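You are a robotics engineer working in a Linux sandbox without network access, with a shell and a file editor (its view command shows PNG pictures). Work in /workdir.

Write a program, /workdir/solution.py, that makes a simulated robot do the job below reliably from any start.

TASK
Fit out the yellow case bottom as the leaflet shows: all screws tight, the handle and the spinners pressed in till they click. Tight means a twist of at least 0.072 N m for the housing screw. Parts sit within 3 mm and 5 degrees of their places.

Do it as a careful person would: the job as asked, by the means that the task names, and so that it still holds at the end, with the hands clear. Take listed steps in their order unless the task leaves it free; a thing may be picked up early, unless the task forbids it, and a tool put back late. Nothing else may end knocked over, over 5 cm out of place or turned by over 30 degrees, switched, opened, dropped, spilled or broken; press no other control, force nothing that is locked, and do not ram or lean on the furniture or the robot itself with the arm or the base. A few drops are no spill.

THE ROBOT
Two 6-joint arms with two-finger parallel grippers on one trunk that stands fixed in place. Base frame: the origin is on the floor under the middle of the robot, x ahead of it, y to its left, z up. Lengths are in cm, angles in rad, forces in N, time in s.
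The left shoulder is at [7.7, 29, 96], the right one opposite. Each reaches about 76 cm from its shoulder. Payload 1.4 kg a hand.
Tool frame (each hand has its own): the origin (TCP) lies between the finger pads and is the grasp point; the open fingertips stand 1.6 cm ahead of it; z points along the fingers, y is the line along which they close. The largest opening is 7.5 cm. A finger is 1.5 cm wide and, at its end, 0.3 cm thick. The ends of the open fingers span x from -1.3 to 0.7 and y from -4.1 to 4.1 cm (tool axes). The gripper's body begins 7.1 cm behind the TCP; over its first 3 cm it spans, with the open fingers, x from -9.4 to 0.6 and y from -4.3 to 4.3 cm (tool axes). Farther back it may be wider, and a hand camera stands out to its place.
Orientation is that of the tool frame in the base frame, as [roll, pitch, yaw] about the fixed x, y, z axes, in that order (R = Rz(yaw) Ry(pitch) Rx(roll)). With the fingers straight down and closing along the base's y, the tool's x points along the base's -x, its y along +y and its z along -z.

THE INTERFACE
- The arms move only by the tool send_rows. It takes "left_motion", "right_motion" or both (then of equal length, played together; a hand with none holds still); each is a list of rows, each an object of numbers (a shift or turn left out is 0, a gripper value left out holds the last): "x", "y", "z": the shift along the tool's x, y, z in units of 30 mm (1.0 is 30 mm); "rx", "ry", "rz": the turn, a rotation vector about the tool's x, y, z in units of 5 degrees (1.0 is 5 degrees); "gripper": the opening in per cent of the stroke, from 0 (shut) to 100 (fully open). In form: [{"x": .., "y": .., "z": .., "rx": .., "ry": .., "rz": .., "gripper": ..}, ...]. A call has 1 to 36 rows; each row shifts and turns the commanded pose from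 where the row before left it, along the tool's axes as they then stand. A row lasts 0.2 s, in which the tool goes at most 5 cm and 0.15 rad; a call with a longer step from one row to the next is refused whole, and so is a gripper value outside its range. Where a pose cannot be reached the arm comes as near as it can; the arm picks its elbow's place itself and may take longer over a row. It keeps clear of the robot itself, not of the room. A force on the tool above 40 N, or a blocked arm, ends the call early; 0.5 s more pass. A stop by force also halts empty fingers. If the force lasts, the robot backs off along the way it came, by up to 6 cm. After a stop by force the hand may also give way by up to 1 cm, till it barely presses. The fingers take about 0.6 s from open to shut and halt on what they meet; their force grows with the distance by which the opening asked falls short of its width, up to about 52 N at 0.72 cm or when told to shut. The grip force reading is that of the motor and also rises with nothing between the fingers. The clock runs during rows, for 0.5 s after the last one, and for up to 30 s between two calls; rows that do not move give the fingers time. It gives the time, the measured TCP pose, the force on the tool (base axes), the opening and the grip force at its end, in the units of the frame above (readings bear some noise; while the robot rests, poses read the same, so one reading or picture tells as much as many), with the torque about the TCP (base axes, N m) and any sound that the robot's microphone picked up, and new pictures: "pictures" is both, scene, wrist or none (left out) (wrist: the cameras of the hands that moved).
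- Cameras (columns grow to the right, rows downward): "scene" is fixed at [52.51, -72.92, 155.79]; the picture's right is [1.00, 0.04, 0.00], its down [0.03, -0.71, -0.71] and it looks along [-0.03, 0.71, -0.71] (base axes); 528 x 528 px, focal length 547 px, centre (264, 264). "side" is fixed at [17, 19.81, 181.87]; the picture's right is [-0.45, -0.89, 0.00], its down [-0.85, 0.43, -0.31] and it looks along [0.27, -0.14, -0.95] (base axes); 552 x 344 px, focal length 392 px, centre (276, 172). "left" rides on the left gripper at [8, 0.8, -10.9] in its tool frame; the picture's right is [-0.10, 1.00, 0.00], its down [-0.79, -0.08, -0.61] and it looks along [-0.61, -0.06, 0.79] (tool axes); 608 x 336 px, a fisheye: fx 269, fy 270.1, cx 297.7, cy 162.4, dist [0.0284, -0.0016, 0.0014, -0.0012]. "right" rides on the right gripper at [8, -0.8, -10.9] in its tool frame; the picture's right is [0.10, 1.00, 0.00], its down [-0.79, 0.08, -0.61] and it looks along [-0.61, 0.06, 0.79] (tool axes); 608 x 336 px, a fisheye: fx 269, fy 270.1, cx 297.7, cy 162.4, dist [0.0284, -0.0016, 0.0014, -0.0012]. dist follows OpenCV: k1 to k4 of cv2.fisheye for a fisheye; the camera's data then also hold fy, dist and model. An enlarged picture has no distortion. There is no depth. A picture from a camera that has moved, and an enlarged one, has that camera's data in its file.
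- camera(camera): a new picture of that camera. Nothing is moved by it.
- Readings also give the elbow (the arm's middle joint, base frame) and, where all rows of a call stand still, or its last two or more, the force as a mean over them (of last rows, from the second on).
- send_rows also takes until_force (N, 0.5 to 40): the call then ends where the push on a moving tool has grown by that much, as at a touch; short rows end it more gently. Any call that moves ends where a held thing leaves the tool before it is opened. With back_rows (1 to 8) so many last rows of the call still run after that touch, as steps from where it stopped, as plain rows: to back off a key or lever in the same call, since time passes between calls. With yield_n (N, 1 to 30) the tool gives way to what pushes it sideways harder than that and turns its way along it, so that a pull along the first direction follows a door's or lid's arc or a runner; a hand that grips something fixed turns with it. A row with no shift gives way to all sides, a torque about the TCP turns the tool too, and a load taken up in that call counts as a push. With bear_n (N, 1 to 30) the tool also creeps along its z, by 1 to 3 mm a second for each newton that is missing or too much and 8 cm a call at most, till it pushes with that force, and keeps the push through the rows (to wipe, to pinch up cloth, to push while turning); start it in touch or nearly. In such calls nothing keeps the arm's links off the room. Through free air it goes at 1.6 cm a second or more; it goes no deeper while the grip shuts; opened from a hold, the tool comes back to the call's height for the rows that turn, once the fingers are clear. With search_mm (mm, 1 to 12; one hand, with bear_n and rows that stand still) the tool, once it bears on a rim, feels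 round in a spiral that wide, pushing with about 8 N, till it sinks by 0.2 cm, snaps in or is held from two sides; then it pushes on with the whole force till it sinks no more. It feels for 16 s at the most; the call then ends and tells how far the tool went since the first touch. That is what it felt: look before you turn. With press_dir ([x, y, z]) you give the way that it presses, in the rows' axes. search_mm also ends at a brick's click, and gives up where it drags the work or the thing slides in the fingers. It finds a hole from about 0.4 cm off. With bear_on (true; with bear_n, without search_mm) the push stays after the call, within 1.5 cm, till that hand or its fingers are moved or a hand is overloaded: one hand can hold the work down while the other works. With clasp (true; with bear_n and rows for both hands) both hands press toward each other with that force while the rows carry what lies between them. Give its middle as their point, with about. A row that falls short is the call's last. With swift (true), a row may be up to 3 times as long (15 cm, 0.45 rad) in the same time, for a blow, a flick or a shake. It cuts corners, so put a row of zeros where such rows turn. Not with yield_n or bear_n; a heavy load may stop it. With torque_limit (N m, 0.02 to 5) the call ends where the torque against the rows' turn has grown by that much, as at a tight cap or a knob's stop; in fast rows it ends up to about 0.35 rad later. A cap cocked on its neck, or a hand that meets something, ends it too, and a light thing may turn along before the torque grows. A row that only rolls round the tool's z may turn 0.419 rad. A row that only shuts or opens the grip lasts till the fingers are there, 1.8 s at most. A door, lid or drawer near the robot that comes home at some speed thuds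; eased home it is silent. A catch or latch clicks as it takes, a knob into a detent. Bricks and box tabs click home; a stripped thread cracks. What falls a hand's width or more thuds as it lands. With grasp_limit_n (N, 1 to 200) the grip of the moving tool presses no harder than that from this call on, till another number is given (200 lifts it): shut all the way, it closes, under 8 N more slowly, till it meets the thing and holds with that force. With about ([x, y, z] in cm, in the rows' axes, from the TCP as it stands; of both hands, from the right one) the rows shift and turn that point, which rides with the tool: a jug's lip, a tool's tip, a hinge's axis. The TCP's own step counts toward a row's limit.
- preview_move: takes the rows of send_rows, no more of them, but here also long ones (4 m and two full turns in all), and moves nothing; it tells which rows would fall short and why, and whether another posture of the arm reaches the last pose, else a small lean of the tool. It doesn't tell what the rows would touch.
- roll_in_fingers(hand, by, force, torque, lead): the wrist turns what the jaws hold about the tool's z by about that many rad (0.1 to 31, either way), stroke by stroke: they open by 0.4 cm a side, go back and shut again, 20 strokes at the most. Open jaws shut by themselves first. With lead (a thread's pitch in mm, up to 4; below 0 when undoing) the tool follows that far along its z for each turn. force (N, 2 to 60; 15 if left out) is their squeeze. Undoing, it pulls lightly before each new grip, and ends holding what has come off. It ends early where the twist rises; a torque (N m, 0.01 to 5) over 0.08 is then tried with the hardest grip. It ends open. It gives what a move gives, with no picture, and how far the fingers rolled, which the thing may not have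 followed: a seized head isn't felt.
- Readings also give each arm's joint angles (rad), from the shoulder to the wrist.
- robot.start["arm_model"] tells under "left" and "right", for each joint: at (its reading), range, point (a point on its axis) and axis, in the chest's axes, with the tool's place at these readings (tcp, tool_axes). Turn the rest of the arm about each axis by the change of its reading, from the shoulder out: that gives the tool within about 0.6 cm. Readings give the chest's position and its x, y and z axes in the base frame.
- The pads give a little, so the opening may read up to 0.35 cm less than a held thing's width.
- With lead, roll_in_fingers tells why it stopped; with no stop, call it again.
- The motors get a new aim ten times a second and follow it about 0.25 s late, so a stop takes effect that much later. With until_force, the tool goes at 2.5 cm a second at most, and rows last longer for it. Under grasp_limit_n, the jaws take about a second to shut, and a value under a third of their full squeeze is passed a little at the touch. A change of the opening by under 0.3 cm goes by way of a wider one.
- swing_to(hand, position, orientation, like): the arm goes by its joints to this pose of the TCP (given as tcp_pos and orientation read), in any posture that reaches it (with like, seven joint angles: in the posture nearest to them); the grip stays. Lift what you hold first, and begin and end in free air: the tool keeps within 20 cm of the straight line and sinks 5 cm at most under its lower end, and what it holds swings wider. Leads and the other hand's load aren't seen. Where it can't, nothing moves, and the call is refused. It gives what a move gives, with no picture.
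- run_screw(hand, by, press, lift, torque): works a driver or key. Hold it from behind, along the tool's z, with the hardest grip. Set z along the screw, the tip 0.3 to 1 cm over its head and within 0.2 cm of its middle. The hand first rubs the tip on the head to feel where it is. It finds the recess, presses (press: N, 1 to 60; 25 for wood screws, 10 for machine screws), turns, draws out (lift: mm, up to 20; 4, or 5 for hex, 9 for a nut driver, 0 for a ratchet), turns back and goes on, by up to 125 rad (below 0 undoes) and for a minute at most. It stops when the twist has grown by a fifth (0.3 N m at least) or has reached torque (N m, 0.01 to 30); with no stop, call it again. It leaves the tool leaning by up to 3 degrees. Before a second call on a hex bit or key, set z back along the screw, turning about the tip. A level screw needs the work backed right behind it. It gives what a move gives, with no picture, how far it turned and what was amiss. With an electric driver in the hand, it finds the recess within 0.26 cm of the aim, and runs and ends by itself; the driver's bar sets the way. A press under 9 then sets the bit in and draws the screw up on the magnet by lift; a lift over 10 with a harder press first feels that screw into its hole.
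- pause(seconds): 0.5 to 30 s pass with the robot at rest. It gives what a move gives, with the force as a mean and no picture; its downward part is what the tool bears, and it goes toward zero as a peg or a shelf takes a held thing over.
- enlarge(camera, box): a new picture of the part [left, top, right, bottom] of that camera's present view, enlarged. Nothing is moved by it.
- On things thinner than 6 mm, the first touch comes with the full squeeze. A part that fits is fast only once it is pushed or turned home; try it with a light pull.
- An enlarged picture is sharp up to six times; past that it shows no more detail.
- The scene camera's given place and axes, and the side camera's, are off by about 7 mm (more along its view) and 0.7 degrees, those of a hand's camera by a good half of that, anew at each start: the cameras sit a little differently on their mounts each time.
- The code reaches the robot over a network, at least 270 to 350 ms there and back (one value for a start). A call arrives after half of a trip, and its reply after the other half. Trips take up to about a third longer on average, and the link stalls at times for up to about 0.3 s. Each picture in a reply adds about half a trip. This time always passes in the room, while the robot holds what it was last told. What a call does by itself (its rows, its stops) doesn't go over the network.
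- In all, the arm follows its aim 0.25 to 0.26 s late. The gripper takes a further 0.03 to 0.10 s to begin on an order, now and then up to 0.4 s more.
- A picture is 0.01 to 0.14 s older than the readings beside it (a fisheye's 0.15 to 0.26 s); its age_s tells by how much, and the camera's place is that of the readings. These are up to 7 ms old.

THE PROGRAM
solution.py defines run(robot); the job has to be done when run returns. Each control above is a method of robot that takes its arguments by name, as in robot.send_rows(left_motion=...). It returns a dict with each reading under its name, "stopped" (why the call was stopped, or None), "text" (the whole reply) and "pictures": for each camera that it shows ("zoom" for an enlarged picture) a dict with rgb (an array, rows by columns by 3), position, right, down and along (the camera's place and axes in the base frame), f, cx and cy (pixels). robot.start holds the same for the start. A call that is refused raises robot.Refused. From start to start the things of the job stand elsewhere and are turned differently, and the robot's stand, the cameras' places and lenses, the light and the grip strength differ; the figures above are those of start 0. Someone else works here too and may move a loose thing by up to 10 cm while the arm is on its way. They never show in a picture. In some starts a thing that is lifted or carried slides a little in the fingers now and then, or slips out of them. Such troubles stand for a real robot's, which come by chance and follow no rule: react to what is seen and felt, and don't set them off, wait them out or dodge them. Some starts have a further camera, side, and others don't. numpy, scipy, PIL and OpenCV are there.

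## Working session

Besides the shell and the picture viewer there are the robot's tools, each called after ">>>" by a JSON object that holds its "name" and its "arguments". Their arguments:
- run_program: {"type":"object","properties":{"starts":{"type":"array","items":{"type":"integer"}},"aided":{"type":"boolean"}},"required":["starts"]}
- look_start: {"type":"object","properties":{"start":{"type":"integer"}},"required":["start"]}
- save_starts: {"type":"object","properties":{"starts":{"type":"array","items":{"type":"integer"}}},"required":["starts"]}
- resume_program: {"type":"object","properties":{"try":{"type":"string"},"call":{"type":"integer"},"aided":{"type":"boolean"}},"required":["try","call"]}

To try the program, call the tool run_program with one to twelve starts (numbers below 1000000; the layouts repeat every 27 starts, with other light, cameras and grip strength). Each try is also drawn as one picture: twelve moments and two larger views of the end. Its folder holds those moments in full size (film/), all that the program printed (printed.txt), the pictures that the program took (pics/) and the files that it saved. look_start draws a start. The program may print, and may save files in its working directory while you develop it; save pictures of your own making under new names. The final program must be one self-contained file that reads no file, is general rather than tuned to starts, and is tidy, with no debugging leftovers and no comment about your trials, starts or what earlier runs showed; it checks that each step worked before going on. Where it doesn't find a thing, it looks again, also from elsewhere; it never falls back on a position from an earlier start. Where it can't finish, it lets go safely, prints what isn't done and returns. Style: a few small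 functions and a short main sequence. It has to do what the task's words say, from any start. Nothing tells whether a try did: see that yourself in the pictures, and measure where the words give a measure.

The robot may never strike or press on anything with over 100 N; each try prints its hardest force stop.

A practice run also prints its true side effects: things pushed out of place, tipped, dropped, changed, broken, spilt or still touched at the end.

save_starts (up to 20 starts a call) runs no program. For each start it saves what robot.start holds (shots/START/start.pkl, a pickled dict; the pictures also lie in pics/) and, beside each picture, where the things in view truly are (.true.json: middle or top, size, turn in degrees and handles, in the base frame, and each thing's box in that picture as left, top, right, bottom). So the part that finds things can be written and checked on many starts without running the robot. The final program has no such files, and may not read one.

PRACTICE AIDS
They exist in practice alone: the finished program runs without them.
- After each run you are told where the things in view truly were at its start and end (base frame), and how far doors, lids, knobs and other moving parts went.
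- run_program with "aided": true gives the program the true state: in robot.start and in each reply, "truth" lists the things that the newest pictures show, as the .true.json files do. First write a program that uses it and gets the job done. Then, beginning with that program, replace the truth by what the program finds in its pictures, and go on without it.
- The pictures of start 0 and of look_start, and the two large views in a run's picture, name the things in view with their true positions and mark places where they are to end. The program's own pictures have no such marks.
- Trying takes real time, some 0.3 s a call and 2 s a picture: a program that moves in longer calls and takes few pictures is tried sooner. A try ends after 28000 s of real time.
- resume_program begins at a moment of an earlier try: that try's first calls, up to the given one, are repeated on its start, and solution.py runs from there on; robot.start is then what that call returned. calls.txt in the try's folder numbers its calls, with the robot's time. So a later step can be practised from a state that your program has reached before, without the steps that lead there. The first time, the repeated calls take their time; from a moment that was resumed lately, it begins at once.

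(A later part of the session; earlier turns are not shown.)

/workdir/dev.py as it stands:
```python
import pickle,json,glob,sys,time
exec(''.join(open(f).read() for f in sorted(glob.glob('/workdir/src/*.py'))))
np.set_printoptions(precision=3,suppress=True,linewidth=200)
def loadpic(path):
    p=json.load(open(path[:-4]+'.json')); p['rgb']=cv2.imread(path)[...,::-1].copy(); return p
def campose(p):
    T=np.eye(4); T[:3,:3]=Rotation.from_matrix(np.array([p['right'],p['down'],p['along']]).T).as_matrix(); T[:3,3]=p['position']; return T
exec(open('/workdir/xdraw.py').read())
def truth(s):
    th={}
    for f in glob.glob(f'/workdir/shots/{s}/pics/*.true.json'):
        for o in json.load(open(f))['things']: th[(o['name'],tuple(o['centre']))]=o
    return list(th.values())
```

```bash
cd /workdir && cat src/c_vision.py
```

```text
# ---------------------------------------------------------------- seeing

class View:
    """A picture with the pose of its camera, and the other things that may hide what is looked for."""

    def __init__(self, picture, camera, others=()):
        self.camera, self.eye, self.others = camera, camera[:3, 3], list(others)
        self.focal = np.array([picture["f"], picture.get("fy", picture["f"])])
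        self.dist = picture.get("dist")
        self.centre = np.array([picture["cx"], picture["cy"]]) - 0.5
        self.rgb = cv2.GaussianBlur(picture["rgb"].astype(np.float32), (0, 0), 0.7)
        self.size = np.array(self.rgb.shape[1::-1])
        self.tones = tone_maps(self.rgb)

    def project(self, points):
        v = (points - self.eye) @ self.camera[:3, :3]
        if self.dist is None:
            return self.centre + self.focal * v[..., :2] / np.maximum(v[..., 2:], 1e-3)
        side = np.linalg.norm(v[..., :2], axis=-1, keepdims=True) + 1e-9
        angle = np.arctan2(side, v[..., 2:])
        bend = np.polyval([*self.dist[::-1], 1], np.minimum(angle, 1.3) ** 2)
        return self.centre + self.focal * v[..., :2] / side * angle * bend

    def rays(self, pixels):
        v = (pixels - self.centre) / self.focal
        if self.dist is None:
            return unit(np.c_[v, np.ones(len(v))]) @ self.camera[:3, :3].T
        angle = radius = np.linalg.norm(v, axis=1) + 1e-9
        for _ in range(4):
            angle = radius / np.polyval([*self.dist[::-1], 1], angle ** 2)
        return np.c_[v * (np.sin(angle) / radius)[:, None], np.cos(angle)] @ self.camera[:3, :3].T

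    def inside(self, pixels):
        ok = np.all((pixels > 3) & (pixels < self.size - 4), axis=-1)
        return ok if self.dist is None else ok & (np.linalg.norm(pixels - self.centre, axis=-1) < 0.47 * self.size[0])

    def cast(self, things, pixels):
        """Distance, tone, face normal and number of the thing that each pixel should show."""
        rays, count = self.rays(pixels), len(pixels)
        depth, tones, faces, which = np.full(count, np.inf), np.full(count, BLUE), np.zeros((count, 3)), np.full(count, -1)
        for i, (shape, T) in enumerate(things):
            d, tone, face = shape.cast(apply(inv(T), self.eye), rays @ T[:3, :3])
            hit = d < depth
            depth[hit], tones[hit], faces[hit], which[hit] = d[hit], tone[hit], face[hit] @ T[:3, :3].T, i
        return depth, tones, faces, which

    def share_shown(self, shape, T):
        """How much of a shape lies in the picture and in front of the other things."""
        points = apply(T, shape.points[::max(1, len(shape.points) // 150)])
        pixels = self.project(points)
        return np.mean(self.inside(pixels) & (self.cast(self.others, pixels)[0] > np.linalg.norm(points - self.eye, axis=1) - 0.3))


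def camera_pose(picture):
    return frame(np.transpose([picture["right"], picture["down"], picture["along"]]), picture["position"])


def sample(image, pixels):
    rows = np.asarray(pixels, np.float32).reshape(-1, pixels.shape[-2], 2)
    values = cv2.remap(image, rows, None, cv2.INTER_LINEAR, borderMode=cv2.BORDER_REPLICATE)
    return values.reshape(pixels.shape[:-1] + image.shape[2:])


LOOKS = np.array([(1, 0, 0, 0), (0, 1, 0, 0), (0, 0, 1, 0), (0, 0, 0, 1), (0.2, 0.2, 0, 0.6), (0.3, 0, 0.1, 0.6),
                  (0.5, 0, 0, 0.5), (1, 0, 0, 0)])
LEVELS = np.array([1, 3, 3, 4, 3, 3, np.nan, 0])


def tone_maps(rgb):
    """How well each pixel agrees, from 0 to 1, with DARK, YELLOW, BLUE and LIGHT."""
    def ramp(value, low, high):
        return np.clip((value - low) / (high - low), 0, 1)
    value = rgb.max(axis=2)
    bright = value / max(np.percentile(value[::4, ::4], 85), 90)
    warm = (rgb[..., 0] - rgb[..., 2]) / (rgb.sum(axis=2) + 40)
    dark = ramp(bright + 0.8 * np.maximum(warm, -0.5 * warm), 0.6, 0.42)
    yellow, blue = ramp(warm, 0.08, 0.2) * (1 - dark), ramp(-warm, 0.12, 0.22) * (1 - dark)
    return np.dstack([dark, yellow, blue, 1 - dark - yellow - blue]).astype(np.float32)


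class Outline:
    """The edge points of a shape that a view should show, and the tones on their two sides."""

    def __init__(self, view, shape, T, limit=900):
        points = apply(T, shape.points)
        toward = view.eye - points
        face1, face2 = (np.sum(n @ T[:3, :3].T * toward, axis=1) > 0 for n in (shape.normals1, shape.normals2))
        sharp = np.sum(shape.normals1 * shape.normals2, axis=1) < 0.75
        pixels = view.project(points)
        keep = np.flatnonzero(((face1 != face2) | (face1 & sharp)) & view.inside(pixels))
        points, pixels, distance = points[keep], pixels[keep], np.linalg.norm(toward[keep], axis=1)
        across = unit(view.project(points + 0.01 * shape.tangents[keep] @ T[:3, :3].T) - pixels)[:, ::-1] * (1, -1)
        things = [(shape, T)] + view.others
        found = view.cast(things, np.concatenate([pixels - across, pixels + across]))
        depth, tones, faces, which = (np.array(np.split(a, 2)) for a in found)
        slack = 0.05 + 5 * distance / view.focal[0]
        seen = (depth.max(axis=0) > distance - slack) & (depth.min(axis=0) > distance - 0.4 - 2 * slack)
        seen &= np.any((which == 0) & (depth < distance + slack), axis=0)
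        seen &= (tones[0] != tones[1]) | (np.sum(faces[0] * faces[1], axis=1) < 0.8) | (np.ptp(np.minimum(depth, 999), axis=0) > 3 * slack)
        index = np.flatnonzero(seen)
        index = index[np.linspace(0, len(index) - 1, min(limit, len(index))).astype(int)]
        self.view, self.points, self.across, self.tones = view, shape.points[keep][index], across[index], tones[:, index]

    def motion(self, T):
        """Pixels of the points at pose T, and their rates of change with the six parts of a nudge."""
        pixels = self.view.project(apply(T, self.points))
        moved = [self.view.project(apply(nudged(T, 1e-4 * step), self.points)) for step in np.eye(6)]
        return pixels, (np.array(moved) - pixels) * 1e4

    def agreement(self, pixels, width):
        """How well the tones on both sides of the points agree with the picture, for many sets of pixels."""
        marked = np.flatnonzero(self.tones[0] != self.tones[1])
        pixels, across = pixels[..., marked, :], self.across[marked]
        signs = (LOOKS[self.tones[1, marked]] - LOOKS[self.tones[0, marked]]) / 2
        maps = cv2.GaussianBlur(self.view.tones, (0, 0), width / 2)
        step = sample(maps, pixels + width * across) - sample(maps, pixels - width * across)
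        return np.sum(step * signs, axis=(-1, -2)) / max(len(marked), 1)

    def offsets(self, pixels, reach):
        """For each point, how far off the best edge of the picture lies and how clear that edge is."""
        steps = np.arange(-reach - 1.5, reach + 1.6, 0.5)
        along = self.across[:, None, ::-1] * (1, -1)
        line = pixels[:, None] + steps[:, None] * self.across[:, None]
        profile = sum(sample(self.view.rgb, line + k * along) for k in (-1, 0, 1)) / 3
        slope = profile[:, 4:] - profile[:, :-4]
        size = np.linalg.norm(slope, axis=2)
        lighter = np.nan_to_num(LEVELS[self.tones[1]] - LEVELS[self.tones[0]]) * (self.tones.min(axis=0) != BLUE)
        warmer = (1.0 * (self.tones[1] == YELLOW) - (self.tones[0] == YELLOW))
        wrong = np.where((warmer != 0)[:, None], warmer[:, None] * (slope[..., 0] - slope[..., 2]), lighter[:, None] * slope.sum(axis=2)) < 0
        contrast = size / (np.linalg.norm(profile[:, 2:-2], axis=2) + 30)
        typical = np.where(self.tones[0] != self.tones[1], 0.35, 0.08)[:, None]
        peak = (size[:, 1:-1] >= size[:, :-2]) & (size[:, 1:-1] > size[:, 2:]) & ~wrong[:, 1:-1]
        clear = peak * (contrast ** 2 / (contrast ** 2 + typical ** 2))[:, 1:-1]
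        best = np.argmax(clear * np.exp(-0.7 * (steps[3:-3] / reach) ** 2), axis=1)
        rows = np.arange(len(best))
        before, at, after = (size[rows, best + k] for k in range(3))
        shift = np.clip(0.25 * (after - before) / np.maximum(2 * at - before - after, 1e-6), -0.25, 0.25)
        return steps[3:-3][best] + shift, clear[rows, best]


def rough_fit(outline, T, spread):
    """Search the poses within the given spread of T for the one whose tones agree best with the picture."""
    pixels, rates = outline.motion(T)
    draws = np.random.default_rng(0).standard_normal((600, 6))
    best, root = np.zeros(6), np.eye(6)
    rates = (spread.T @ rates.reshape(6, -1))
    for _ in range(7):
        trials = best + draws @ root.T
        moves = (trials @ rates).reshape(len(trials), -1, 2)
        width = np.clip(0.35 * np.median(moves.std(axis=0)), 1.5, 10)
        score = outline.agreement(pixels + moves, width) - 0.003 * np.sum(trials ** 2, axis=1)
        elite = trials[np.argsort(-score)[:25]]
        best, root = elite.mean(axis=0), np.linalg.cholesky(1.3 * np.cov(elite.T) + 0.1 * root @ root.T)
    return nudged(T, spread @ best)


def fine_fit(outlines, T, prior, spread, reaches):
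    """Pull the outlines onto the pictures' edges. Gives the pose, the share of points that match, and the covariance."""
    stiff = np.linalg.inv(spread @ spread.T)
    for reach in reaches:
        rows, offsets, clears = [], [], []
        for outline in outlines:
            pixels, rates = outline.motion(T)
            offset, clear = outline.offsets(pixels, reach)
            rows.append(np.sum(rates * outline.across, axis=2).T)
            offsets.append(offset)
            clears.append(clear)
        A, b, clear, step = np.concatenate(rows), np.concatenate(offsets), np.concatenate(clears), np.zeros(6)
        for scale in (1.0, 0.6, 0.4, 0.3):
            weight = 0.5 * clear / (1 + ((b - A @ step) / (scale * reach)) ** 2) ** 2
            H = stiff + A.T @ (weight[:, None] * A)
            step = np.linalg.solve(H, stiff @ gap(T, prior) + A.T @ (weight * b))
        T = nudged(T, step)
    return T, np.mean((clear > 0.3) & (np.abs(b - A @ step) < 1.2)), np.linalg.inv(H)


def fit(views, shape, prior, spread, start=None, first="rough"):
    """Pose of a shape near the prior pose; spread maps six unit deviations to a nudge."""
    T = prior if start is None else start
    for stage in (first, (5, 4, 3), (2.5, 2, 2, 2)):
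        outlines = [o for o in (Outline(v, shape, T, 300 if stage is first else 900) for v in views) if len(o.points) > 12]
        if not outlines:
            return prior, 0.0, spread @ spread.T
        if stage == "rough":
            T = rough_fit(outlines[0], T, spread)
        else:
            T, match, covariance = fine_fit(outlines, T, prior, spread, stage)
    return T, match, covariance


def best_fit(views, shape, prior, spread, enough=0.8, tries=6):
    """Like fit, but from further first guesses for as long as the outline matches poorly."""
    best, draws = fit(views, shape, prior, spread), np.random.default_rng(1)
    for k in range(tries):
        if best[1] < enough:
            vague = spread @ np.linalg.eigh(inv(spread) @ best[2] @ inv(spread).T)[1][:, -1]
            start, first = [(prior, (16, 12, 9, 7)), (nudged(best[0], 0.7 * vague), (12, 9, 7)), (nudged(best[0], -0.7 * vague), (12, 9, 7)),
                            (nudged(prior, spread @ draws.standard_normal(6) * 0.7), "rough")][min(k, 3)]
            best = max(best, fit(views, shape, prior, spread, start, first), key=lambda found: found[1])
    return best


def loose(shift, turn, rise=None, lean=None):
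    """Spread of a pose: level shift, turn about the vertical, and, if they differ, height and lean."""
    rise, lean = shift if rise is None else rise, turn if lean is None else lean
    return np.diag([shift, shift, rise, lean * DEG, lean * DEG, turn * DEG])


def seen_from(eye, T, shift, turn):
    """Spread of a pose that comes from the camera itself being off."""
    spread = loose(shift, turn)
    spread[:3, 3:] = turn * DEG * np.cross(np.eye(3), T[:3, 3] - eye).T
    return spread


def scan(view, shape, rest, middle, radius, count):
    """Likely poses of a shape that lies like the pose rest, but anywhere round middle and at any heading."""
    corners = apply(rest, box(*zip(shape.low, shape.high)))
    low, high = corners.min(axis=0), corners.max(axis=0)
    margin = 0.5 + 0.06 * (high - low).max()
    grid = box(*[np.linspace(low[k] - margin, high[k] + margin, 13) for k in (0, 1)], (high[2] + 1,))
    eye = rest[:3, 3] + 1000 * UP
    depth, tones, _ = shape.cast(apply(inv(rest), eye), unit(grid - eye) @ rest[:3, :3])
    on = np.isfinite(depth)
    points = np.c_[grid[:, :2], np.where(on, eye[2] - depth, low[2])] - rest[:3, 3]
    weights = np.where(on[:, None], LOOKS[tones] / on.sum(), (1 - LOOKS[tones[on]].mean(axis=0)) / (~on).sum())
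    step = margin / 1.5
    spots = box(*[np.arange(c - radius, c + radius, step) for c in middle[:2]], (rest[2, 3],))
    pixels = view.project(spots + (high[2] - rest[2, 3]) / 2 * UP)
    keep = view.inside(pixels) & (sample(view.tones, pixels[None])[0, :, BLUE] < 0.6) & (view.cast(view.others, pixels)[3] < 0)
    spots, yaws, maps = spots[keep], np.arange(0, 360, 12) * DEG, cv2.GaussianBlur(view.tones, (0, 0), 1.5)
    if not len(spots):
        return []
    scores = np.array([np.sum(sample(maps, view.project(spots[:, None] + apply(flat(yaw=yaw), points))) * weights, axis=(1, 2))
                       for yaw in yaws])
    found = []
    while len(found) < count and scores.max() > 1.2:
        k, i = np.unravel_index(scores.argmax(), scores.shape)
        found.append(nudged(rest, np.r_[spots[i] - rest[:3, 3], yaws[k] * UP]))
        scores[np.ix_(np.abs(wrap(yaws - yaws[k])) < 0.7, np.linalg.norm(spots - spots[i], axis=1) < 3 * margin)] = 0
    return found
```

```bash
cd /workdir && cat src/d_arm.py
```

```text
# ---------------------------------------------------------------- the arms

class Trouble(Exception):
    """A step didn't work out."""


EASY_POSTURE = np.array([0.0, 0.7, 1.2, 0.7, 1.57, 0.0])
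STIFFNESS = np.array([8000, 8000, 8000, 1000, 1000, 1000])  # N cm per rad
FRICTION = np.array([0.007, 0.024, 0.012, 0.009, 0.008, 0.007])  # rad by which a joint trails its aim
SHAKE = np.array([0.007, 0.03, -0.025, -0.012, 0.009, 0.008])
PLAY = np.array([0.12, 0.04, 0.04, 0.04, 0.12, 0.12]) * DEG  # slack that the readings don't show
WIDE = 7.5


class Chain:
    """The joints of one arm, from the robot's own model of it."""

    def __init__(self, start, side):
        model = start["arm_model"][side]
        chest = frame(np.transpose(start["chest axes"]), start["chest position"])
        self.moving = np.flatnonzero(np.ptp(model["range"], axis=1) > 0)
        self.rest, self.limits = np.array(model["at"])[self.moving], np.array(model["range"])[self.moving].T
        self.axes = unit(np.array(model["axis"])[self.moving] @ chest[:3, :3].T)
        self.points = apply(chest, model["point"])[self.moving]
        self.tool = chest @ frame(np.transpose(model["tool_axes"]), model["tcp"])

    def forward(self, q):
        """Tool poses, Jacobians and joint places for rows of joint angles."""
        T, axes, points = np.tile(np.eye(4), (len(q), 1, 1)), [], []
        for axis, point, angle in zip(self.axes, self.points, (q - self.rest).T):
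            axes.append(T[:, :3, :3] @ axis)
            points.append(T[:, :3, :3] @ point + T[:, :3, 3])
            T[:, :3, :3] = T[:, :3, :3] @ Rotation.from_rotvec(np.outer(angle, axis)).as_matrix()
            T[:, :3, 3] = points[-1] - T[:, :3, :3] @ point
        T, axes, points = T @ self.tool, np.stack(axes, axis=1), np.stack(points, axis=1)
        return T, np.concatenate([np.cross(axes, T[:, None, :3, 3] - points), axes], axis=2).transpose(0, 2, 1), points

    def pose(self, q):
        return self.forward(q[None])[0][0]

    def jacobian(self, q):
        return self.forward(q[None])[1][0]

    def inverse(self, targets, seed=EASY_POSTURE, rounds=40):
        """Joint angles for many tool poses, and how far each falls short (cm)."""
        targets, weight = np.reshape(targets, (-1, 4, 4)), np.array([1, 1, 1, 20, 20, 20])
        q, short = np.tile(seed, (len(targets), 1)), np.ones(len(targets))
        for _ in range(rounds):
            busy = np.flatnonzero(short > 1e-4)
            if len(busy):
                T, J, _ = self.forward(q[busy])
                turn = Rotation.from_matrix(targets[busy, :3, :3] @ T[:, :3, :3].transpose(0, 2, 1)).as_rotvec()
                miss, Jt = np.c_[targets[busy, :3, 3] - T[:, :3, 3], turn] * weight, J.transpose(0, 2, 1) * weight
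                step = np.linalg.solve(Jt @ Jt.transpose(0, 2, 1) + 0.3 * np.eye(6), Jt @ miss[..., None])[..., 0]
                q[busy] = np.clip(q[busy] + step / np.maximum(np.abs(step).max(axis=1, keepdims=True) / 0.4, 1), *self.limits)
                short[busy] = np.linalg.norm(miss, axis=1)
        return q, short


def shaken(aims, levels):
    """Aims with a to-and-fro of every joint added, which frees the joints from their friction."""
    return aims + np.outer(levels * (-1.0) ** np.arange(len(levels))[::-1], SHAKE)


class Arm:
    """An arm with its gripper and camera. Poses are true ones: those read, corrected by the measured offsets."""

    def __init__(self, robot, side):
        self.robot, self.side, self.chain = robot, side, Chain(robot.start, side)
        self.offsets, self.sag, self.mount = np.zeros(6), np.zeros(6), np.eye(4)
        self.held, self.grip, self.parked = None, np.eye(4), False
        self.read(robot.start)
        self.aim = self.q
        self.lens = inv(self.pose) @ camera_pose(robot.start["pictures"][side])
        self.fisheye = View(robot.start["pictures"][side], np.eye(4))

    def read(self, reply):
        def value(name):
            return np.array(reply[f"{self.side}_{name}"])
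        T = frame(Rotation.from_euler("xyz", value("orientation")).as_matrix(), value("tcp_pos"))
        self.q = self.chain.inverse(T, value("joint angles")[self.chain.moving])[0][0]
        self.width, self.force, self.reply = float(value("width")), value("contact_force"), reply

    @property
    def pose(self):
        return self.chain.pose(self.q + self.offsets)

    def aims(self, poses, forces=(0, 0, 0), at=None):
        """Aims for the joints that bring the tool to the poses, there to push with the forces at a point."""
        q = self.chain.inverse(poses, self.q)[0]
        T, J, _ = self.chain.forward(q)
        forces = np.atleast_2d(forces) + np.zeros((len(q), 3))
        torques = np.cross(0 * T[:, :3, 3] if at is None else at - T[:, :3, 3], forces)
        return q - self.offsets + self.sag + (np.c_[forces, torques][:, None] @ J)[:, 0] / STIFFNESS

    def swing(self, T):
        q = self.chain.inverse(T)[0][0] - self.offsets
        goal, like = self.chain.pose(q), np.zeros(7)
        like[self.chain.moving] = q
        angles = Rotation.from_matrix(goal[:3, :3]).as_euler("xyz")
        self.read(self.robot.swing_to(hand=self.side, position=goal[:3, 3].tolist(), orientation=angles.tolist(), like=like.tolist()))
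        self.aim = q
        self.play([q] * 3)

    def play(self, aims, opening=None, pace=1.0, **options):
        """Send the joints through the aims, one row each, or more where a step is too long for the pace."""
        path = [self.aim]
        for aim in aims:
            move = self.chain.jacobian((path[-1] + aim) / 2) @ (aim - path[-1])
            size = max(np.linalg.norm(move[:3]) / 4, np.linalg.norm(move[3:]) / 0.13, np.abs(aim - path[-1]).max() / 0.2)
            path += list(np.linspace(path[-1], aim, int(size / pace) + 2)[1:])
        poses, rows = self.chain.forward(np.array(path))[0], []
        for step in inv(poses[:-1]) @ poses[1:]:
            values = np.r_[step[:3, 3] / 3, Rotation.from_matrix(step[:3, :3]).as_rotvec() / (5 * DEG)]
            rows.append(dict(zip(("x", "y", "z", "rx", "ry", "rz"), values.tolist())))
            if opening is not None:
                rows[-1]["gripper"] = float(np.clip(opening / WIDE, 0, 1) * 100)
        self.aim, self.parked = path[-1], False
        for first in range(0, len(rows), 36):
            self.read(self.robot.send_rows(**{f"{self.side}_motion": rows[first:first + 36]}, **options))
            if self.reply["stopped"]:
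                self.aim = self.q
                raise Trouble(self.reply["stopped"])

    def glide(self, T):
        """Go to T, shaking the joints less and less so that they end in the middle of their friction."""
        count = int(np.linalg.norm(gap(self.pose, T)[:3]) / 0.6)
        aims = self.aims(np.array([*between(self.pose, T, count + 1)] + [T] * 10))
        self.play(shaken(aims, np.r_[[1.6] * count, np.linspace(2, 0.5, 10), 0]))
        self.sag = self.sag + 0.35 * np.clip(aims[-1] - self.sag - self.q, -0.015, 0.015)
        log('    glide', gap(T, self.pose) * [1, 1, 1, 57, 57, 57], 'sag', (self.sag * 1000).round(), 'F', self.force)  #L

    def settle(self, T, within, weights=np.eye(3), tries=4):
        """Come to rest at T in free air, as exactly as the readings tell."""
        for _ in range(tries):
            self.glide(T)
            if np.linalg.norm(weights @ gap(self.pose, T)[:3]) < within:
                return

    def shift(self, T, pace=0.5):
        """Go straight to T, with the joints' friction allowed for."""
        aims = self.aims(between(self.pose, T, 3))
        way = aims[-1] - self.sag - self.q
        self.play([*(aims + FRICTION * np.tanh(way / 0.004)), aims[-1] + FRICTION * np.tanh(way / 0.004), aims[-1]], pace=pace)
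        log('    shift', gap(T, self.pose) * [1, 1, 1, 57, 57, 57], 'F', self.force)  #L

    def fall_line(self):
        """The tool's motion per cm of sinking when the shoulder alone turns, and that turn."""
        rates = self.chain.jacobian(self.q)[:3, 1]
        return rates / -rates[2], np.eye(6)[1] / -rates[2]

    def sink(self, depth, at):
        """Lower the tool by the shoulder alone, which keeps it on a known line, to a light touch."""
        start, turn, before = self.aims(self.pose, (0, 0, -0.5), at)[0], self.fall_line()[1], self.pose
        self.play([start + np.sign(turn) * FRICTION + turn * depth * k for k in (0, 0.25, 0.5, 0.75, 1, 1)])
        log('    sink %.2f' % depth, gap(before, self.pose) * [1, 1, 1, 57, 57, 57], 'F', self.force)  #L

    def bear(self, T, forces, at, level=1.0, **options):
        """Stay at T and push with one force after the other, shaking the joints."""
        aims = self.aims(np.array([T] * len(forces)), forces, at)
        self.play(shaken(aims, level * np.minimum(1, np.arange(len(aims))[::-1] / 3)), **options)
        log('    bear', forces[-1], gap(T, self.pose) * [1, 1, 1, 57, 57, 57], 'F', self.force, 'w', self.width)  #L

    def set_fingers(self, opening, force=200):
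        self.play([self.aim] * 2, opening, grasp_limit_n=force)

    def picture(self, point=None, radius=None):
        """The hand camera's whole picture, or one enlarged round a point, and the camera's true pose."""
        if point is None:
            picture = self.robot.camera(camera=self.side)["pictures"][self.side]
        else:
            local = apply(inv(self.pose @ self.mount @ self.lens), point)
            size = self.fisheye.size
            half = np.clip(self.fisheye.focal[0] * np.arctan(radius / np.linalg.norm(local)), 45, size[1] / 2 - 1)
            centre = np.clip(self.fisheye.project(local), half, size - half - 1)
            corners = np.r_[centre - half, centre + half].astype(int).tolist()
            picture = self.robot.enlarge(camera=self.side, box=corners)["pictures"]["zoom"]
        read, crept = self.chain.pose(self.q), np.array(picture["position"]) - apply(self.chain.pose(self.q), self.lens[:3, 3])
        self.q = self.chain.inverse(nudged(read, np.r_[crept, 0, 0, 0]), self.q)[0][0]
        return picture, self.pose @ self.mount @ inv(self.chain.pose(self.q)) @ camera_pose(picture)
```

```bash
cd /workdir && cat src/e_bench.py src/f_plan.py
```

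```text
# ---------------------------------------------------------------- the bench and what is on it

CAMERA = np.array([8, 0, -10.9])


class Thing:
    """A thing with its pose T, and the thing that it sits on or in (None: the table or a hand)."""

    def __init__(self, name, shape, T, base=None):
        self.name, self.shape, self.T, self.base = name, shape, T, base


def hand_points(width):
    """Points on the skin of a gripper, in its tool frame; the fingers' ends come first."""
    ends = [(x, k * (width / 2 + y), z) for k in (-1, 1) for z, thick in ((1.6, 0.25), (0.7, 0.4), (-0.2, 0.55), (-1, 0.7))
            for x in np.linspace(0.6, -0.6 - 0.85 * (1.6 - z), 3) for y in (0, thick)]
    blades = [(x, k * (width / 2 + y), z) for k in (-1, 1) for z, thick in ((-2.5, 1.3), (-4, 1.9), (-5.3, 2.4))
              for x in np.linspace(0.6, -0.6 - 0.85 * (1.6 - z), 3) for y in (0, thick)]
    body = box((0.6, -4.4, -9.4), (-4.5, -1.5, 1.5, 4.5), (-5.5, -10, -16))
    camera = CAMERA + box((-1.4, 1.4), (-2.1, 0, 2.1), (-2.6, 0.2)) @ pose(turn=(0, -0.66, 0))[:3, :3].T
    return np.array(ends), np.vstack([blades, body, camera])


class Bench:
    """Both arms and all that is known of the things on the table."""

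    def __init__(self, robot):
        self.robot, self.things, self.table = robot, [], 74.0
        self.arms = self.left, self.right = Arm(robot, "left"), Arm(robot, "right")

    def add(self, name, shape, T, base=None):
        self.things.append(Thing(name, shape, T, base))
        return self.things[-1]

    def named(self, name):
        return [thing for thing in self.things if thing.name == name]

    def bearers(self, thing):
        """The thing and all that it sits on, the lowest first."""
        return self.bearers(thing.base) + [thing] if thing else []

    def riders(self, thing):
        direct = [other for other in self.things if other.base is thing]
        return direct + [rider for other in direct for rider in self.riders(other)]

    def put(self, thing, T):
        """Note a new pose of a thing; what sits on it goes along."""
        change = T @ inv(thing.T)
        for other in [thing] + self.riders(thing):
            other.T = change @ other.T

    def turn_alike(self, thing, T):
        thing.T = T

    def upright(self, thing):
        return flat(*thing.T[:2, 3], self.table, yaw_of(thing.T))

    def clearance(self, points, without=()):
        """Least distance of each set of points from the table and the things."""
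        least = points[..., 2] - self.table
        for thing in self.things:
            if thing not in without:
                local, shape = apply(inv(thing.T), points), thing.shape
                near = np.all((local > shape.low - 4) & (local < shape.high + 4), axis=-1)
                beyond = np.maximum(shape.boxes[:, 0] - local[near, None], local[near, None] - shape.boxes[:, 1])
                distance = np.linalg.norm(np.maximum(beyond, 0), axis=2) + np.minimum(beyond.max(axis=2), 0)
                least[near] = np.minimum(least[near], distance.min(axis=1))
        return least.min(axis=-1)

    # ---- moving about

    def room(self, arm, poses):
        """Clearance of the hand and what it holds at each of the poses."""
        points = np.vstack(hand_points(arm.width))
        if arm.held:
            points = np.vstack([points, apply(arm.grip, arm.held.shape.points[::7])])
        return self.clearance(placed(poses, points), [arm.held])

    def park(self, arm):
        if not arm.parked:
            side = 1 if arm is self.left else -1
            self.travel(arm, raised(arm.pose, 4), make_way=False)
            self.travel(arm, hand((26, side * 42, 101), side * 0.5, 0), make_way=False)
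            arm.swing(hand((26, side * 42, 101), side * 0.5, 0))
            arm.parked = True

    def travel(self, arm, T, opening=None, make_way=True):
        """Go to T, up and over whatever is in the way, with the other arm stood aside."""
        if make_way:
            self.park(self.right if arm is self.left else self.left)
        here, aim = arm.pose, arm.aims(T)[0]
        needed = min(2.0, *(self.room(arm, np.array([here, T])) - 0.1))
        for top in min(here[2, 3], T[2, 3]) + np.arange(0, 30, 1.5):
            ends = [raised(end, max(0, top - end[2, 3])) for end in (here, T)]
            up, down = arm.aims(between(here, ends[0], 2)), arm.aims(between(T, ends[1], 2))[::-1]
            room = self.room(arm, arm.chain.forward(np.linspace(up[-1], down[0], 30) + arm.offsets)[0])
            if room.min() > needed and (room[3:-3].min() > 2.0 or np.linalg.norm(gap(here, T)[:2]) < 3):
                break
        aims = [*up] * int(ends[0][2, 3] > here[2, 3]) + [*down] * int(ends[1][2, 3] > T[2, 3]) + [aim] * 3
        arm.play(aims, opening, pace=0.6 if arm.held else 0.9)

    def viewpoint(self, arm, point, distance, turn=0.0, least_tilt=0):
        """The steepest pose in reach from which the hand camera sees a point just clear of the fingers."""
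        outward = point - arm.chain.points[0]
        heading, sight = np.arctan2(outward[1], outward[0]) + turn, arm.lens[:3, 3] + distance * unit(np.array([-0.45, 0, 1]))
        poses = np.array([hand(point, heading, tilt * DEG) @ pose(-sight) for tilt in range(least_tilt, 65, 5)])
        q, short = arm.chain.inverse(poses)
        return poses[np.argmin(short + (q[:, 2] < 0.45) + (self.room(arm, poses) < 3) * 5 + 0.01 * np.arange(len(poses)))]

    # ---- looking

    def look(self, arm, point=None, radius=None):
        picture, camera = arm.picture(point, radius)
        if arm.held:
            arm.held.T = arm.pose @ arm.grip
        view = View(picture, camera)
        view.gripper = gripper(arm.pose, arm.width)
        return view

    def measure(self, view, thing, prior, spread, enough=0.7, shape=None):
        """Fit a thing in a view, where the gripper and the other things may hide parts of it."""
        change, riders = prior @ inv(thing.T), self.riders(thing)
        view.others = view.gripper + [(other.shape, change @ other.T if other in riders else other.T) for other in self.things
                                      if other is not thing and not (shape and other in riders)]
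        return best_fit([view], shape or thing.shape, prior, spread, enough)


def placed(poses, points):
    return points @ poses[:, :3, :3].transpose(0, 2, 1) + poses[:, None, :3, 3]


def find_case(bench):
    """Roughly place the case from the room's cameras, with the arms out of the way if need be."""
    pictures = [bench.robot.start["pictures"]["scene"]]
    for _ in range(3):
        for picture in pictures:
            view = View(picture, camera_pose(picture))
            for guess in scan(view, CASE, flat(z=bench.table), (55, 0), 35, 2):
                T, match, _ = fit([view], CASE, guess, loose(2, 6, 1.5, 1))
                if match > 0.5:
                    return bench.add("case", CASE, flat(*T[:2, 3], bench.table, yaw_of(T) % np.pi - np.pi))
        for arm in bench.arms:
            bench.park(arm)
        pictures = [bench.robot.camera(camera=name)["pictures"][name] for name in ("scene", "left", "right")]
    raise Trouble("the case is not to be seen")


def measure_mount(arm, views):
    """Where the camera really sits on the hand, from the fingers in its pictures."""
    shapes = gripper(np.eye(4), arm.width)
    for view in views:
        view.others = shapes[2:]
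    arm.mount = inv(best_fit(views, joined(shapes[:2]), np.eye(4), seen_from(arm.lens[:3, 3], np.eye(4), 0.4, 0.4), 0.6)[0])


def solve_offsets(bench, case, sightings):
    """Joint offsets of both arms and the pose of the case that agree best with all sightings of it."""
    start = np.r_[case.T[:3, 3], yaw_of(case.T)]

    def misses(x):
        out = [x[:12] / (1.5 * DEG), (x[12:] - start) / (2, 2, 1, 2 * DEG)]
        for arm, q, seen, whiten in sightings:
            offsets = x[:6] if arm is bench.left else x[6:12]
            out.append(whiten @ gap(arm.chain.pose(q + offsets) @ seen, flat(*x[12:])))
        return np.concatenate(out)
    x = least_squares(misses, np.r_[bench.left.offsets, bench.right.offsets, start], loss="soft_l1", f_scale=2, x_scale="jac").x
    bench.left.offsets, bench.right.offsets, bench.table, case.T = x[:6], x[6:12], x[14], flat(*x[12:])


def calibrate(bench, case):
    """Each hand camera looks at the case from several sides, to learn how far the readings are off."""
    sightings = []
    for arm, end in ((bench.left, -1), (bench.right, 1)):
        tour = [((end * 4, 0), 34, 0, 0), ((end * 9, -4), 24, 0.5, 0), ((end * 9, 3), 24, -0.5, 10),
                ((0, 0), 24, 0, 35), ((end * 6, -3), 22, end * 0.9, 20), ((-end * 4, -2), 24, -end * 0.3, 20)]
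        for stop, (spot, distance, turn, tilt) in enumerate(tour):
            goal, first = bench.viewpoint(arm, apply(case.T, (*spot, DECK)), distance, turn, tilt), stop == 0
            if first:
                bench.park(bench.right if arm is bench.left else bench.left)
                arm.swing(goal)
            else:
                bench.travel(arm, goal)
            picture, camera = arm.picture()
            if first:
                measure_mount(arm, [View(picture, inv(arm.pose @ arm.mount) @ camera)])
                camera = arm.pose @ arm.mount @ inv(arm.chain.pose(arm.q)) @ camera_pose(picture)
            view = View(picture, camera, gripper(arm.pose, arm.width))
            T, match, covariance = best_fit([view], CASE, case.T, seen_from(view.eye, case.T, *((1.5, 3) if first else (0.6, 1))), 0.66, 10)
            if match > 0.6:
                slack = arm.chain.jacobian(arm.q) * PLAY
                slack[:3] += np.cross(slack[3:].T, T[:3, 3] - arm.pose[:3, 3]).T
                noise = 4 * covariance + slack @ slack.T + loose(0.03, 0.05) ** 2
                sightings.append((arm, arm.q, inv(arm.pose) @ T, inv(np.linalg.cholesky(noise))))
                solve_offsets(bench, case, sightings)
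        if sum(sighting[0] is arm for sighting in sightings) < 3:
            raise Trouble(f"the {arm.side} hand's camera doesn't make out the case")


def spot(bench, view, shape, middle, radius, wanted, without=(), rest=None):
    """Up to so many poses at which a view shows a shape lying on the table, other than where known things are."""
    view.others = view.gripper + [(thing.shape, thing.T) for thing in bench.things if thing not in without]
    guesses = scan(view, shape, flat(z=bench.table) if rest is None else rest, middle, radius, 3 + 3 * wanted)
    fits, found = [fit([view], shape, guess, loose(1, 8, 0.3, 0.5)) for guess in guesses], []
    for T, match, _ in sorted(fits, key=lambda result: -result[1]):
        if len(found) < wanted and match > 0.72 and view.share_shown(shape, T) > 0.75:
            found.append(T)
            view.others.append((shape, T))
    return found


STOCK = {"housing": (HOUSING, 4, None, None, []), "handle": (HANDLE, 1, None, None, []),
         "screw rack": (SCREW_RACK, 1, "screw", SCREW, SCREW_SLOTS), "bush rack": (BUSH_RACK, 1, "bush", BUSH, BUSH_SLOTS),
         "spinner rack": (SPINNER_RACK, 1, "spinner", SPINNER, SPINNER_SLOTS), "screwdriver": (DRIVER, 1, None, None, [])}


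def survey(bench):
    """Look over the table, from place to place, till all the things are found."""
    def missing():
        return {name: entry[1] - len(bench.named(name)) for name, entry in STOCK.items() if entry[1] > len(bench.named(name))}
    for x, y in ((44, -28), (60, -32), (45, 28), (63, 33), (70, 42), (50, 45), (42, 5), (44, -42), (68, -42), (72, 25), (66, -20)):
        arm, middle = bench.left if y > 0 else bench.right, np.array([x, y, bench.table])
        if set(missing()) - {"screwdriver"}:
            bench.travel(arm, bench.viewpoint(arm, middle, 34), WIDE)
            view = bench.look(arm)
            for name, wanted in missing().items():
                shape, _, part, part_shape, slots = STOCK[name]
                for T in spot(bench, view, joined([(shape, np.eye(4))] + [(part_shape, slot) for slot in slots]), middle, 28, wanted):
                    thing = bench.add(name, shape, T)
                    for slot in slots:
                        bench.add(part, part_shape, T @ slot, thing)
                    bench.put(thing, bench.upright(thing))
                    log('found', name, T[:3, 3], yaw_of(T) / DEG)  #L
    if set(missing()) - {"screwdriver"}:
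        raise Trouble(f"not found on the table: {missing()}")


# ---------------------------------------------------------------- planning how a part gets to its place

class Hold:
    """A way to hold a part: where the pads meet it, how far the fingers reach below that, their heading and gap."""

    def __init__(self, point, drop, heading, width, cost=0.0):
        self.point, self.drop, self.heading, self.width, self.cost = np.array(point), drop, heading * DEG, width, cost
        self.opening = min(WIDE, width + (1.5 if width > 1 else 0.8))

    def tool(self, tilt):
        """The tool's pose in the part's axes."""
        back = self.drop * np.tan(tilt)
        ahead = (min(self.drop / np.tan(tilt + 1e-6), 1.2 / np.cos(tilt) - back) - back) / 2
        return flat(*self.point, self.heading) @ hand((-ahead, 0, -self.drop), 0, tilt) @ pose((-0.6, 0, -1.6))


class Spot:
    """A place for a part: its pose in the axes of the thing that bears it, and how deep it goes in there."""

    def __init__(self, base, local, depth=0.0):
        self.base, self.local, self.depth = base, local, depth

    @property
    def T(self):
        return self.local if self.base is None else self.base.T @ self.local


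HOLDS = {"housing": [Hold((BORE_X, 0, 1.6), 0.75, k * 90, 4.5) for k in (-1, 1)] + [Hold((1.2, 0, 1.5), 0.7, k, 5.6, 0.3) for k in (0, 180)]
         + [Hold((BORE_X, -k * 1.7, 1.8), 0.6, k * 90, 4.5, 0.4) for k in (-1, 1)],
         "handle": [Hold((x, 0, 2.8), 1.0, 0, 2.4, -0.1 * x) for x in (0, -1.5, -3)],
         "screw": [Hold((0, 0, 0.15), 0.46, 0, 0.9)],
         "bush": [Hold((0, 0, 0.25), 0.2, 0, 2.6)],
         "spinner": [Hold((1.6, 0, 3.6), 2.0, k, 5.0) for k in (-90, 90)] + [Hold((1.0, 0, 3.8), 1.5, k, 4.3) for k in (0, 180)]}
LIKE_TURNS = {"housing": 1, "handle": 2, "screw": 18, "bush": 18, "spinner": 1}
TILTS = np.arange(0, 58, 3) * DEG


def strain(bench, arm, poses, opening, without):
    """How awkward each tool pose is for an arm; infinite where it is out of reach or too near anything."""
    outward = poses[:, :2, 3] - arm.chain.points[0][:2]
    askew = 1 - np.sum(unit(outward) * np.c_[poses[:, 1, 1], -poses[:, 0, 1]], axis=1)
    wrist = np.linalg.norm(outward - 17 * poses[:, :2, 2], axis=1)
    costs, index = np.full(len(poses), np.inf), np.flatnonzero((askew < 1.4) & (wrist < 60))
    q, short = arm.chain.inverse(poses[index], rounds=12)
    margin = np.minimum(q - arm.chain.limits[0], arm.chain.limits[1] - q).min(axis=1)
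    ok = (short < 0.02) & (margin > 0.12) & (q[:, 2] > 0.3)
    if ok.any():
        index = index[ok]
        ends, body = (bench.clearance(placed(poses[index], points), without) for points in hand_points(opening))
        cost = (np.arccos(-0.999999 * poses[index, 2, 2]) / 0.9) ** 4 + 0.1 / (q[ok, 2] - 0.25) + 0.03 / margin[ok] + 0.1 * askew[index]
        costs[index] = np.where((ends > 0.02) & (body > 0.4), cost + 0.3 * (ends < 0.1) + 0.3 / np.maximum(body, 0.1) ** 2, np.inf)
    return costs


def reaches(bench, name, T, without):
    """For each arm, hold and tilt: the least strain of having a part at T, and the tool pose that gives it."""
    turns = [T @ flat(yaw=2 * np.pi * k / LIKE_TURNS[name]) for k in range(LIKE_TURNS[name])]
    table = {}
    for hold in HOLDS[name]:
        poses = np.array([turn @ tool for tool in map(hold.tool, TILTS) for turn in turns])
        focus = apply(T, hold.point) - hold.drop * UP
        lines = focus + unit(placed(poses, CAMERA[None]) - focus) * np.arange(0.8, 6, 0.5)[:, None]
        hidden = bench.clearance(lines, without) < 0.2
        for arm in bench.arms:
            costs = (strain(bench, arm, poses, hold.opening, without) + hidden).reshape(len(TILTS), -1) + hold.cost
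            table.update({(arm, hold, k): (row.min(), turns[row.argmin()]) for k, row in enumerate(costs) if row.min() < np.inf})
    return table


def hop_cost(start, end):
    """The cheapest way to carry a part between two poses in one grasp, given their tables of reaches."""
    return min(((1 + start[way][0] + end[way][0], way) for way in start if way in end), key=lambda pair: pair[0], default=(np.inf, None))


def plan(bench, parts, goal, stands):
    """The first hop of the cheapest way for one of the parts to the goal: part, arm, hold, tilt, spot, and both poses."""
    name, spots = parts[0].name, [goal] + stands
    tables = [reaches(bench, name, spot.T, [part for part in parts if part.base is spot.base is not None
                                            and np.linalg.norm(gap(part.T, spot.T)[:3]) < 1.5]) for spot in spots]
    links = np.array([[hop_cost(start, end)[0] for end in tables] for start in tables])
    onward = np.r_[0, np.full(len(stands), np.inf)]
    for _ in range(4):
        onward = np.minimum(onward, (links + onward).min(axis=1))
    best = (np.inf,)
    for part in parts:
        start = reaches(bench, name, part.T, [part])
        for spot, table, rest in zip(spots, tables, onward):
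            cost, way = hop_cost(start, table)
            if cost + rest < best[0]:
                best = (cost + rest, part, way, start[way][1], spot, table[way][1])
    if best[0] == np.inf:
        raise Trouble(f"no way to bring a {name} to its place")
    _, part, (arm, hold, k), start, spot, end = best
    bench.turn_alike(part, start)
    log('plan', name, part.T[:3, 3], '->', end[:3, 3], 'goal' if spot is goal else 'stand', arm.side, 'tilt', TILTS[k] / DEG,  #L
        'headings', wrap(yaw_of(start) + hold.heading) / DEG, wrap(yaw_of(end) + hold.heading) / DEG, 'cost %.2f' % best[0])  #L
    return part, arm, hold, TILTS[k], spot, inv(spot.T) @ end
```

```bash
cd /workdir && cat src/g_act.py xh.py xdraw.py off.py
```

```text
# ---------------------------------------------------------------- picking and placing

SQUEEZE = {"housing": 40, "handle": 40, "screw": 30, "bush": 25, "spinner": 40}


def sight(bench, arm, thing, point):
    """Measure afresh where a thing is, and all that it sits on, in a picture round a point."""
    root, *upper = bench.bearers(thing)
    view = bench.look(arm, point, 7)
    whole = joined([(other.shape, inv(root.T) @ other.T) for other in [root] + bench.riders(root)]) if "rack" in root.name else None
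    T, match, _ = bench.measure(view, root, bench.upright(root), loose(0.5, 2, 0.3, 0.4), 0.6, whole)
    if match < 0.45:
        raise Trouble(f"the {root.name} isn't where it was")
    bench.put(root, T)
    for other in upper:
        close = bench.look(arm, point, 2.5) if other.name in ("screw", "bush") else view
        T, match, _ = bench.measure(close, other, other.T, loose(0.12, 1.5, 0.03, 0.3), 0.5)
        if match > 0.4:
            bench.put(other, T)
    return view


def sight_held(bench, arm, view=None):
    """Measure how the held part lies between the pads."""
    part = arm.held
    view = view or bench.look(arm, arm.pose[:3, 3], max(2.5, np.ptp(part.shape.points, axis=0).max() * 0.8))
    spread = np.kron(np.eye(2), arm.pose[:3, :3]) @ np.diag([0.15, 0.08, 0.15, 0.7 * DEG, 2.5 * DEG, 0.7 * DEG])
    T, match, _ = bench.measure(view, part, arm.pose @ arm.grip, spread, 0.6)
    log('    held', part.name, 'change in tool', gap(arm.grip, inv(arm.pose) @ T) * [1, 1, 1, 57, 57, 57], 'w', arm.width)  #L
    if match > 0.4:
        part.T, arm.grip = T, inv(arm.pose) @ T


def pick(bench, arm, part, hold, tilt):
    grasp = hold.tool(tilt)
    bench.travel(arm, raised(part.T @ grasp, 3.5), hold.opening)
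    sight(bench, arm, part, apply(part.T, hold.point))
    arm.glide(raised(part.T @ grasp, 1))
    sight(bench, arm, part, apply(part.T, hold.point))
    arm.settle(part.T @ grasp, 0.12)
    arm.set_fingers(0, SQUEEZE[part.name])
    log('   closed', arm.width, gap(part.T @ grasp, arm.pose) * [1, 1, 1, 57, 57, 57], arm.reply[arm.side + '_grip_force'])  #L
    if abs(arm.width - hold.width) > 0.45:
        arm.set_fingers(hold.opening)
        raise Trouble(f"the {part.name} isn't between the fingers")
    sight(bench, arm, part, apply(part.T, hold.point))
    arm.held, arm.grip, part.base = part, inv(arm.pose) @ part.T, None
    log('   grip vs plan (tool axes)', gap(inv(grasp), arm.grip) * [1, 1, 1, 57, 57, 57])  #L
    arm.shift(raised(arm.pose, 2.5))
    sight_held(bench, arm)


def hover(bench, arm, spot, turn):
    """Bring the held part over a spot and measure both; gives the tool pose that would seat it."""
    def seat():
        return spot.T @ turn @ inv(arm.grip)
    bench.travel(arm, raised(seat(), spot.depth + 2))
    arm.glide(raised(seat(), spot.depth + 1))
    if spot.base:
        sight(bench, arm, spot.base, spot.T[:3, 3])
    sight_held(bench, arm)
    return seat()


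def peck(arm, T, at, within, beyond):
    """From just above, come down on T and a little beyond, if nothing is in the way."""
    line = arm.fall_line()[0]
    arm.settle(nudged(T, np.r_[-0.5 * line, 0, 0, 0]), within, np.c_[np.eye(2), line[:2]])
    arm.sink(arm.pose[2, 3] - T[2, 3] + beyond, at)


def release(bench, arm, spot, opening):
    arm.bear(arm.pose, [(0, 0, 0)] * 3, None, 0.8)
    arm.held.T, arm.held.base, arm.held = arm.pose @ arm.grip, spot.base, None
    arm.set_fingers(opening)
    arm.shift(raised(arm.pose, 2.5))


import pickle, time, os
np.set_printoptions(precision=2, suppress=True, linewidth=220)
def log(*a):
    with open('log.txt','a') as f: print(*a,file=f)
NFIT=[0]; CLOCK=[0]
_best_fit=best_fit
def best_fit(views,shape,prior,spread,enough=0.8,tries=6):
    t=time.time(); r=_best_fit(views,shape,prior,spread,enough,tries); NFIT[0]+=1
    name=[k for k,v in globals().items() if v is shape]; d=gap(prior,r[0]); d[3:]/=DEG
    log('   fit%03d'%NFIT[0],name[0] if name else 'x','t=%.0f m=%.2f'%(CLOCK[0],r[1]),'d',d,'sd',np.sqrt(np.diag(r[2]))[:3],'%.1fs'%(time.time()-t))
    cv2.imwrite('fit%03d.jpg'%NFIT[0],draw(views[0],[(shape,r[0])],1 if views[0].dist is None else 1.5,True))
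    v=views[0]; nm=lambda sh:[k for k,x in SHAPES.items() if x is sh][0] if any(x is sh for x in SHAPES.values()) else (sh.solids,sh.spacing)
    if shape is not None: pickle.dump(dict(pic={**v.raw,'rgb':cv2.imencode('.jpg',v.raw['rgb'],[1,97])[1]},cam=v.camera,others=[(nm(a),T) for a,T in v.others],shape=nm(shape),prior=prior,spread=spread,res=r,enough=enough),open('fit%03d.pkl'%NFIT[0],'wb'))
    return r
_vinit=View.__init__
def vinit(self,picture,*a):
    _vinit(self,picture,*a); self.raw=picture
View.__init__=vinit
_read=Arm.read
def read(self,reply):
    _read(self,reply); CLOCK[0]=reply.get('t',0)
    if reply.get('stopped'): log('   STOPPED',reply['t'],reply['stopped'])
    extra=[l for l in reply['text'].split('\n') if not l.startswith(('left','right','chest','t:'))] if reply.get('t',0)>0 else []
    if any(extra) and not reply.get('stopped'): log('   TEXT',reply['t'],extra)
Arm.read=read
_picture=Arm.picture
def picture(self,*a):
    P=self.pose; p,c=_picture(self,*a); d=np.linalg.norm(gap(P,self.pose)[:3])
    if d>0.1: log('   MOVED since reading %.2f'%d,p.get('age_s'))
    return p,c
Arm.picture=picture
class Counted:
    def __init__(s,robot,n=0): s.r,s.n=robot,n; s.start=robot.start; s.Refused=robot.Refused
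    def __getattr__(s,name):
        def call(*a,**k):
            s.n+=1; return getattr(s.r,name)(*a,**k)
        return call
SHAPES={k:v for k,v in globals().items() if isinstance(v,Shape)}; SHAPES.update(F0=FINGERS[0],F1=FINGERS[1])
def checkpoint(bench,tag,**extra):
    th=bench.things; ix=lambda t:None if t is None else th.index(t)
    d=dict(table=bench.table,things=[(t.name,[k for k,v in SHAPES.items() if v is t.shape][0],t.T,ix(t.base),{k:v for k,v in t.__dict__.items() if k not in('name','shape','T','base')}) for t in th],
           arms=[({k:v for k,v in a.__dict__.items() if k not in('robot','held','reply','chain','fisheye')},ix(a.held)) for a in bench.arms],n=bench.robot.n,extra=extra,nfit=NFIT[0],
           start={k:(v if k!='pictures' else {c:{**p,'rgb':np.zeros((1,1,3),np.uint8),'shape':p['rgb'].shape} for c,p in v.items()}) for k,v in START[0].items() if k not in('text','truth')})
    pickle.dump(d,open(f'ck_{tag}.pkl','wb')); log('CHECKPOINT',tag,'call',bench.robot.n,'t',CLOCK[0])
START=[None]
def begin(robot):
    if 'CK' not in globals():
        START[0]=robot.start; return Bench(Counted(robot))
    import base64,zlib; d=pickle.loads(zlib.decompress(base64.b64decode(CK))); r=Counted(robot,d['n']); START[0]=r.start=d['start']
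    for p in r.start['pictures'].values(): p['rgb']=np.zeros(p['shape'],np.uint8)
    r.start['text']=''; b=Bench(r); b.table=d['table']; NFIT[0]=d['nfit']
    for name,sh,T,base,rest in d['things']: b.add(name,SHAPES[sh],T).__dict__.update(rest)
    for t,row in zip(b.things,d['things']): t.base=None if row[3] is None else b.things[row[3]]
    for a,(dd,h) in zip(b.arms,d['arms']): a.__dict__.update(dd); a.held=None if h is None else b.things[h]
    return b
def tell_truth(bench,names):
    r=bench.robot.camera(camera='scene')
    for o in r.get('truth',[]):
        if any(n in o['name'] for n in names): log('   TRUTH',o['name'],o['centre'],o['yaw'],o['tilt'],o['foot_top_z'])
def snap(bench,arm,pt,r,name):
    p,c=arm.picture(pt,r); cv2.imwrite(name+'.jpg',(255*(p['rgb'][::-1,::-1,::-1]/255.)**0.65).astype(np.uint8)); pickle.dump((p,c,arm.pose,arm.width),open(name+'.pkl','wb'))
DD=np.array([1,1,1,57.3,57.3,57.3])


def draw(view,items,scale=2,flip=False,crop=None):
    im=cv2.resize(np.clip(view.rgb*1.3,0,255).astype(np.uint8)[...,::-1],None,fx=scale,fy=scale,interpolation=cv2.INTER_CUBIC).copy()
    for (shape,T),col in zip(items,[(0,0,255),(0,255,0),(255,0,255),(255,255,0)]*15):
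        try: o=Outline(view,shape,T,5000)
        except Exception: continue
        for u in view.project(apply(T,o.points)):
            c=np.round((u+0.5)*scale-0.5).astype(int); im[c[1]:c[1]+2,c[0]:c[0]+2]=col
    if crop: im=im[int(crop[1]*scale):int(crop[3]*scale),int(crop[0]*scale):int(crop[2]*scale)]
    return im[::-1,::-1].copy() if flip else im
def tile(ims,cols,out):
    h=max(i.shape[0] for i in ims); w=max(i.shape[1] for i in ims)
    M=np.zeros(((len(ims)+cols-1)//cols*h,cols*w,3),np.uint8)
    for k,i in enumerate(ims): M[k//cols*h:k//cols*h+i.shape[0],k%cols*w:k%cols*w+i.shape[1]]=i
    cv2.imwrite(out,M)
# offline replay helpers
exec(open('/workdir/dev.py').read())
def log(*a): print(*a)
SHAPES={k:v for k,v in globals().items() if isinstance(v,Shape)}
SHAPES.update(F0=FINGERS[0],F1=FINGERS[1])
def shape_of(x): return SHAPES[x] if isinstance(x,str) else Shape(*x)
def load_fit(path):
    d=pickle.load(open(path,'rb')); p=d['pic']; p['rgb']=cv2.imdecode(p['rgb'],1); d['view']=View(p,d['cam'],[(shape_of(a),T) for a,T in d['others']]); d['name']=d['shape'] if isinstance(d['shape'],str) else 'x'; d['shape']=shape_of(d['shape']); return d
class R0: pass
def load_ck(path):
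    d=pickle.load(open(path,'rb')); r=R0(); r.start=d['start']
    for p in r.start['pictures'].values(): p['rgb']=np.zeros(p['shape'],np.uint8)
    r.start['text']=''; b=Bench(r); b.table=d['table']
    for name,sh,T,base,rest in d['things']: b.add(name,SHAPES[sh],T).__dict__.update(rest)
    for t,row in zip(b.things,d['things']): t.base=None if row[3] is None else b.things[row[3]]
    for a,(dd,h) in zip(b.arms,d['arms']): a.__dict__.update(dd); a.held=None if h is None else b.things[h]
    return b
DD=np.array([1,1,1,57.3,57.3,57.3])
```

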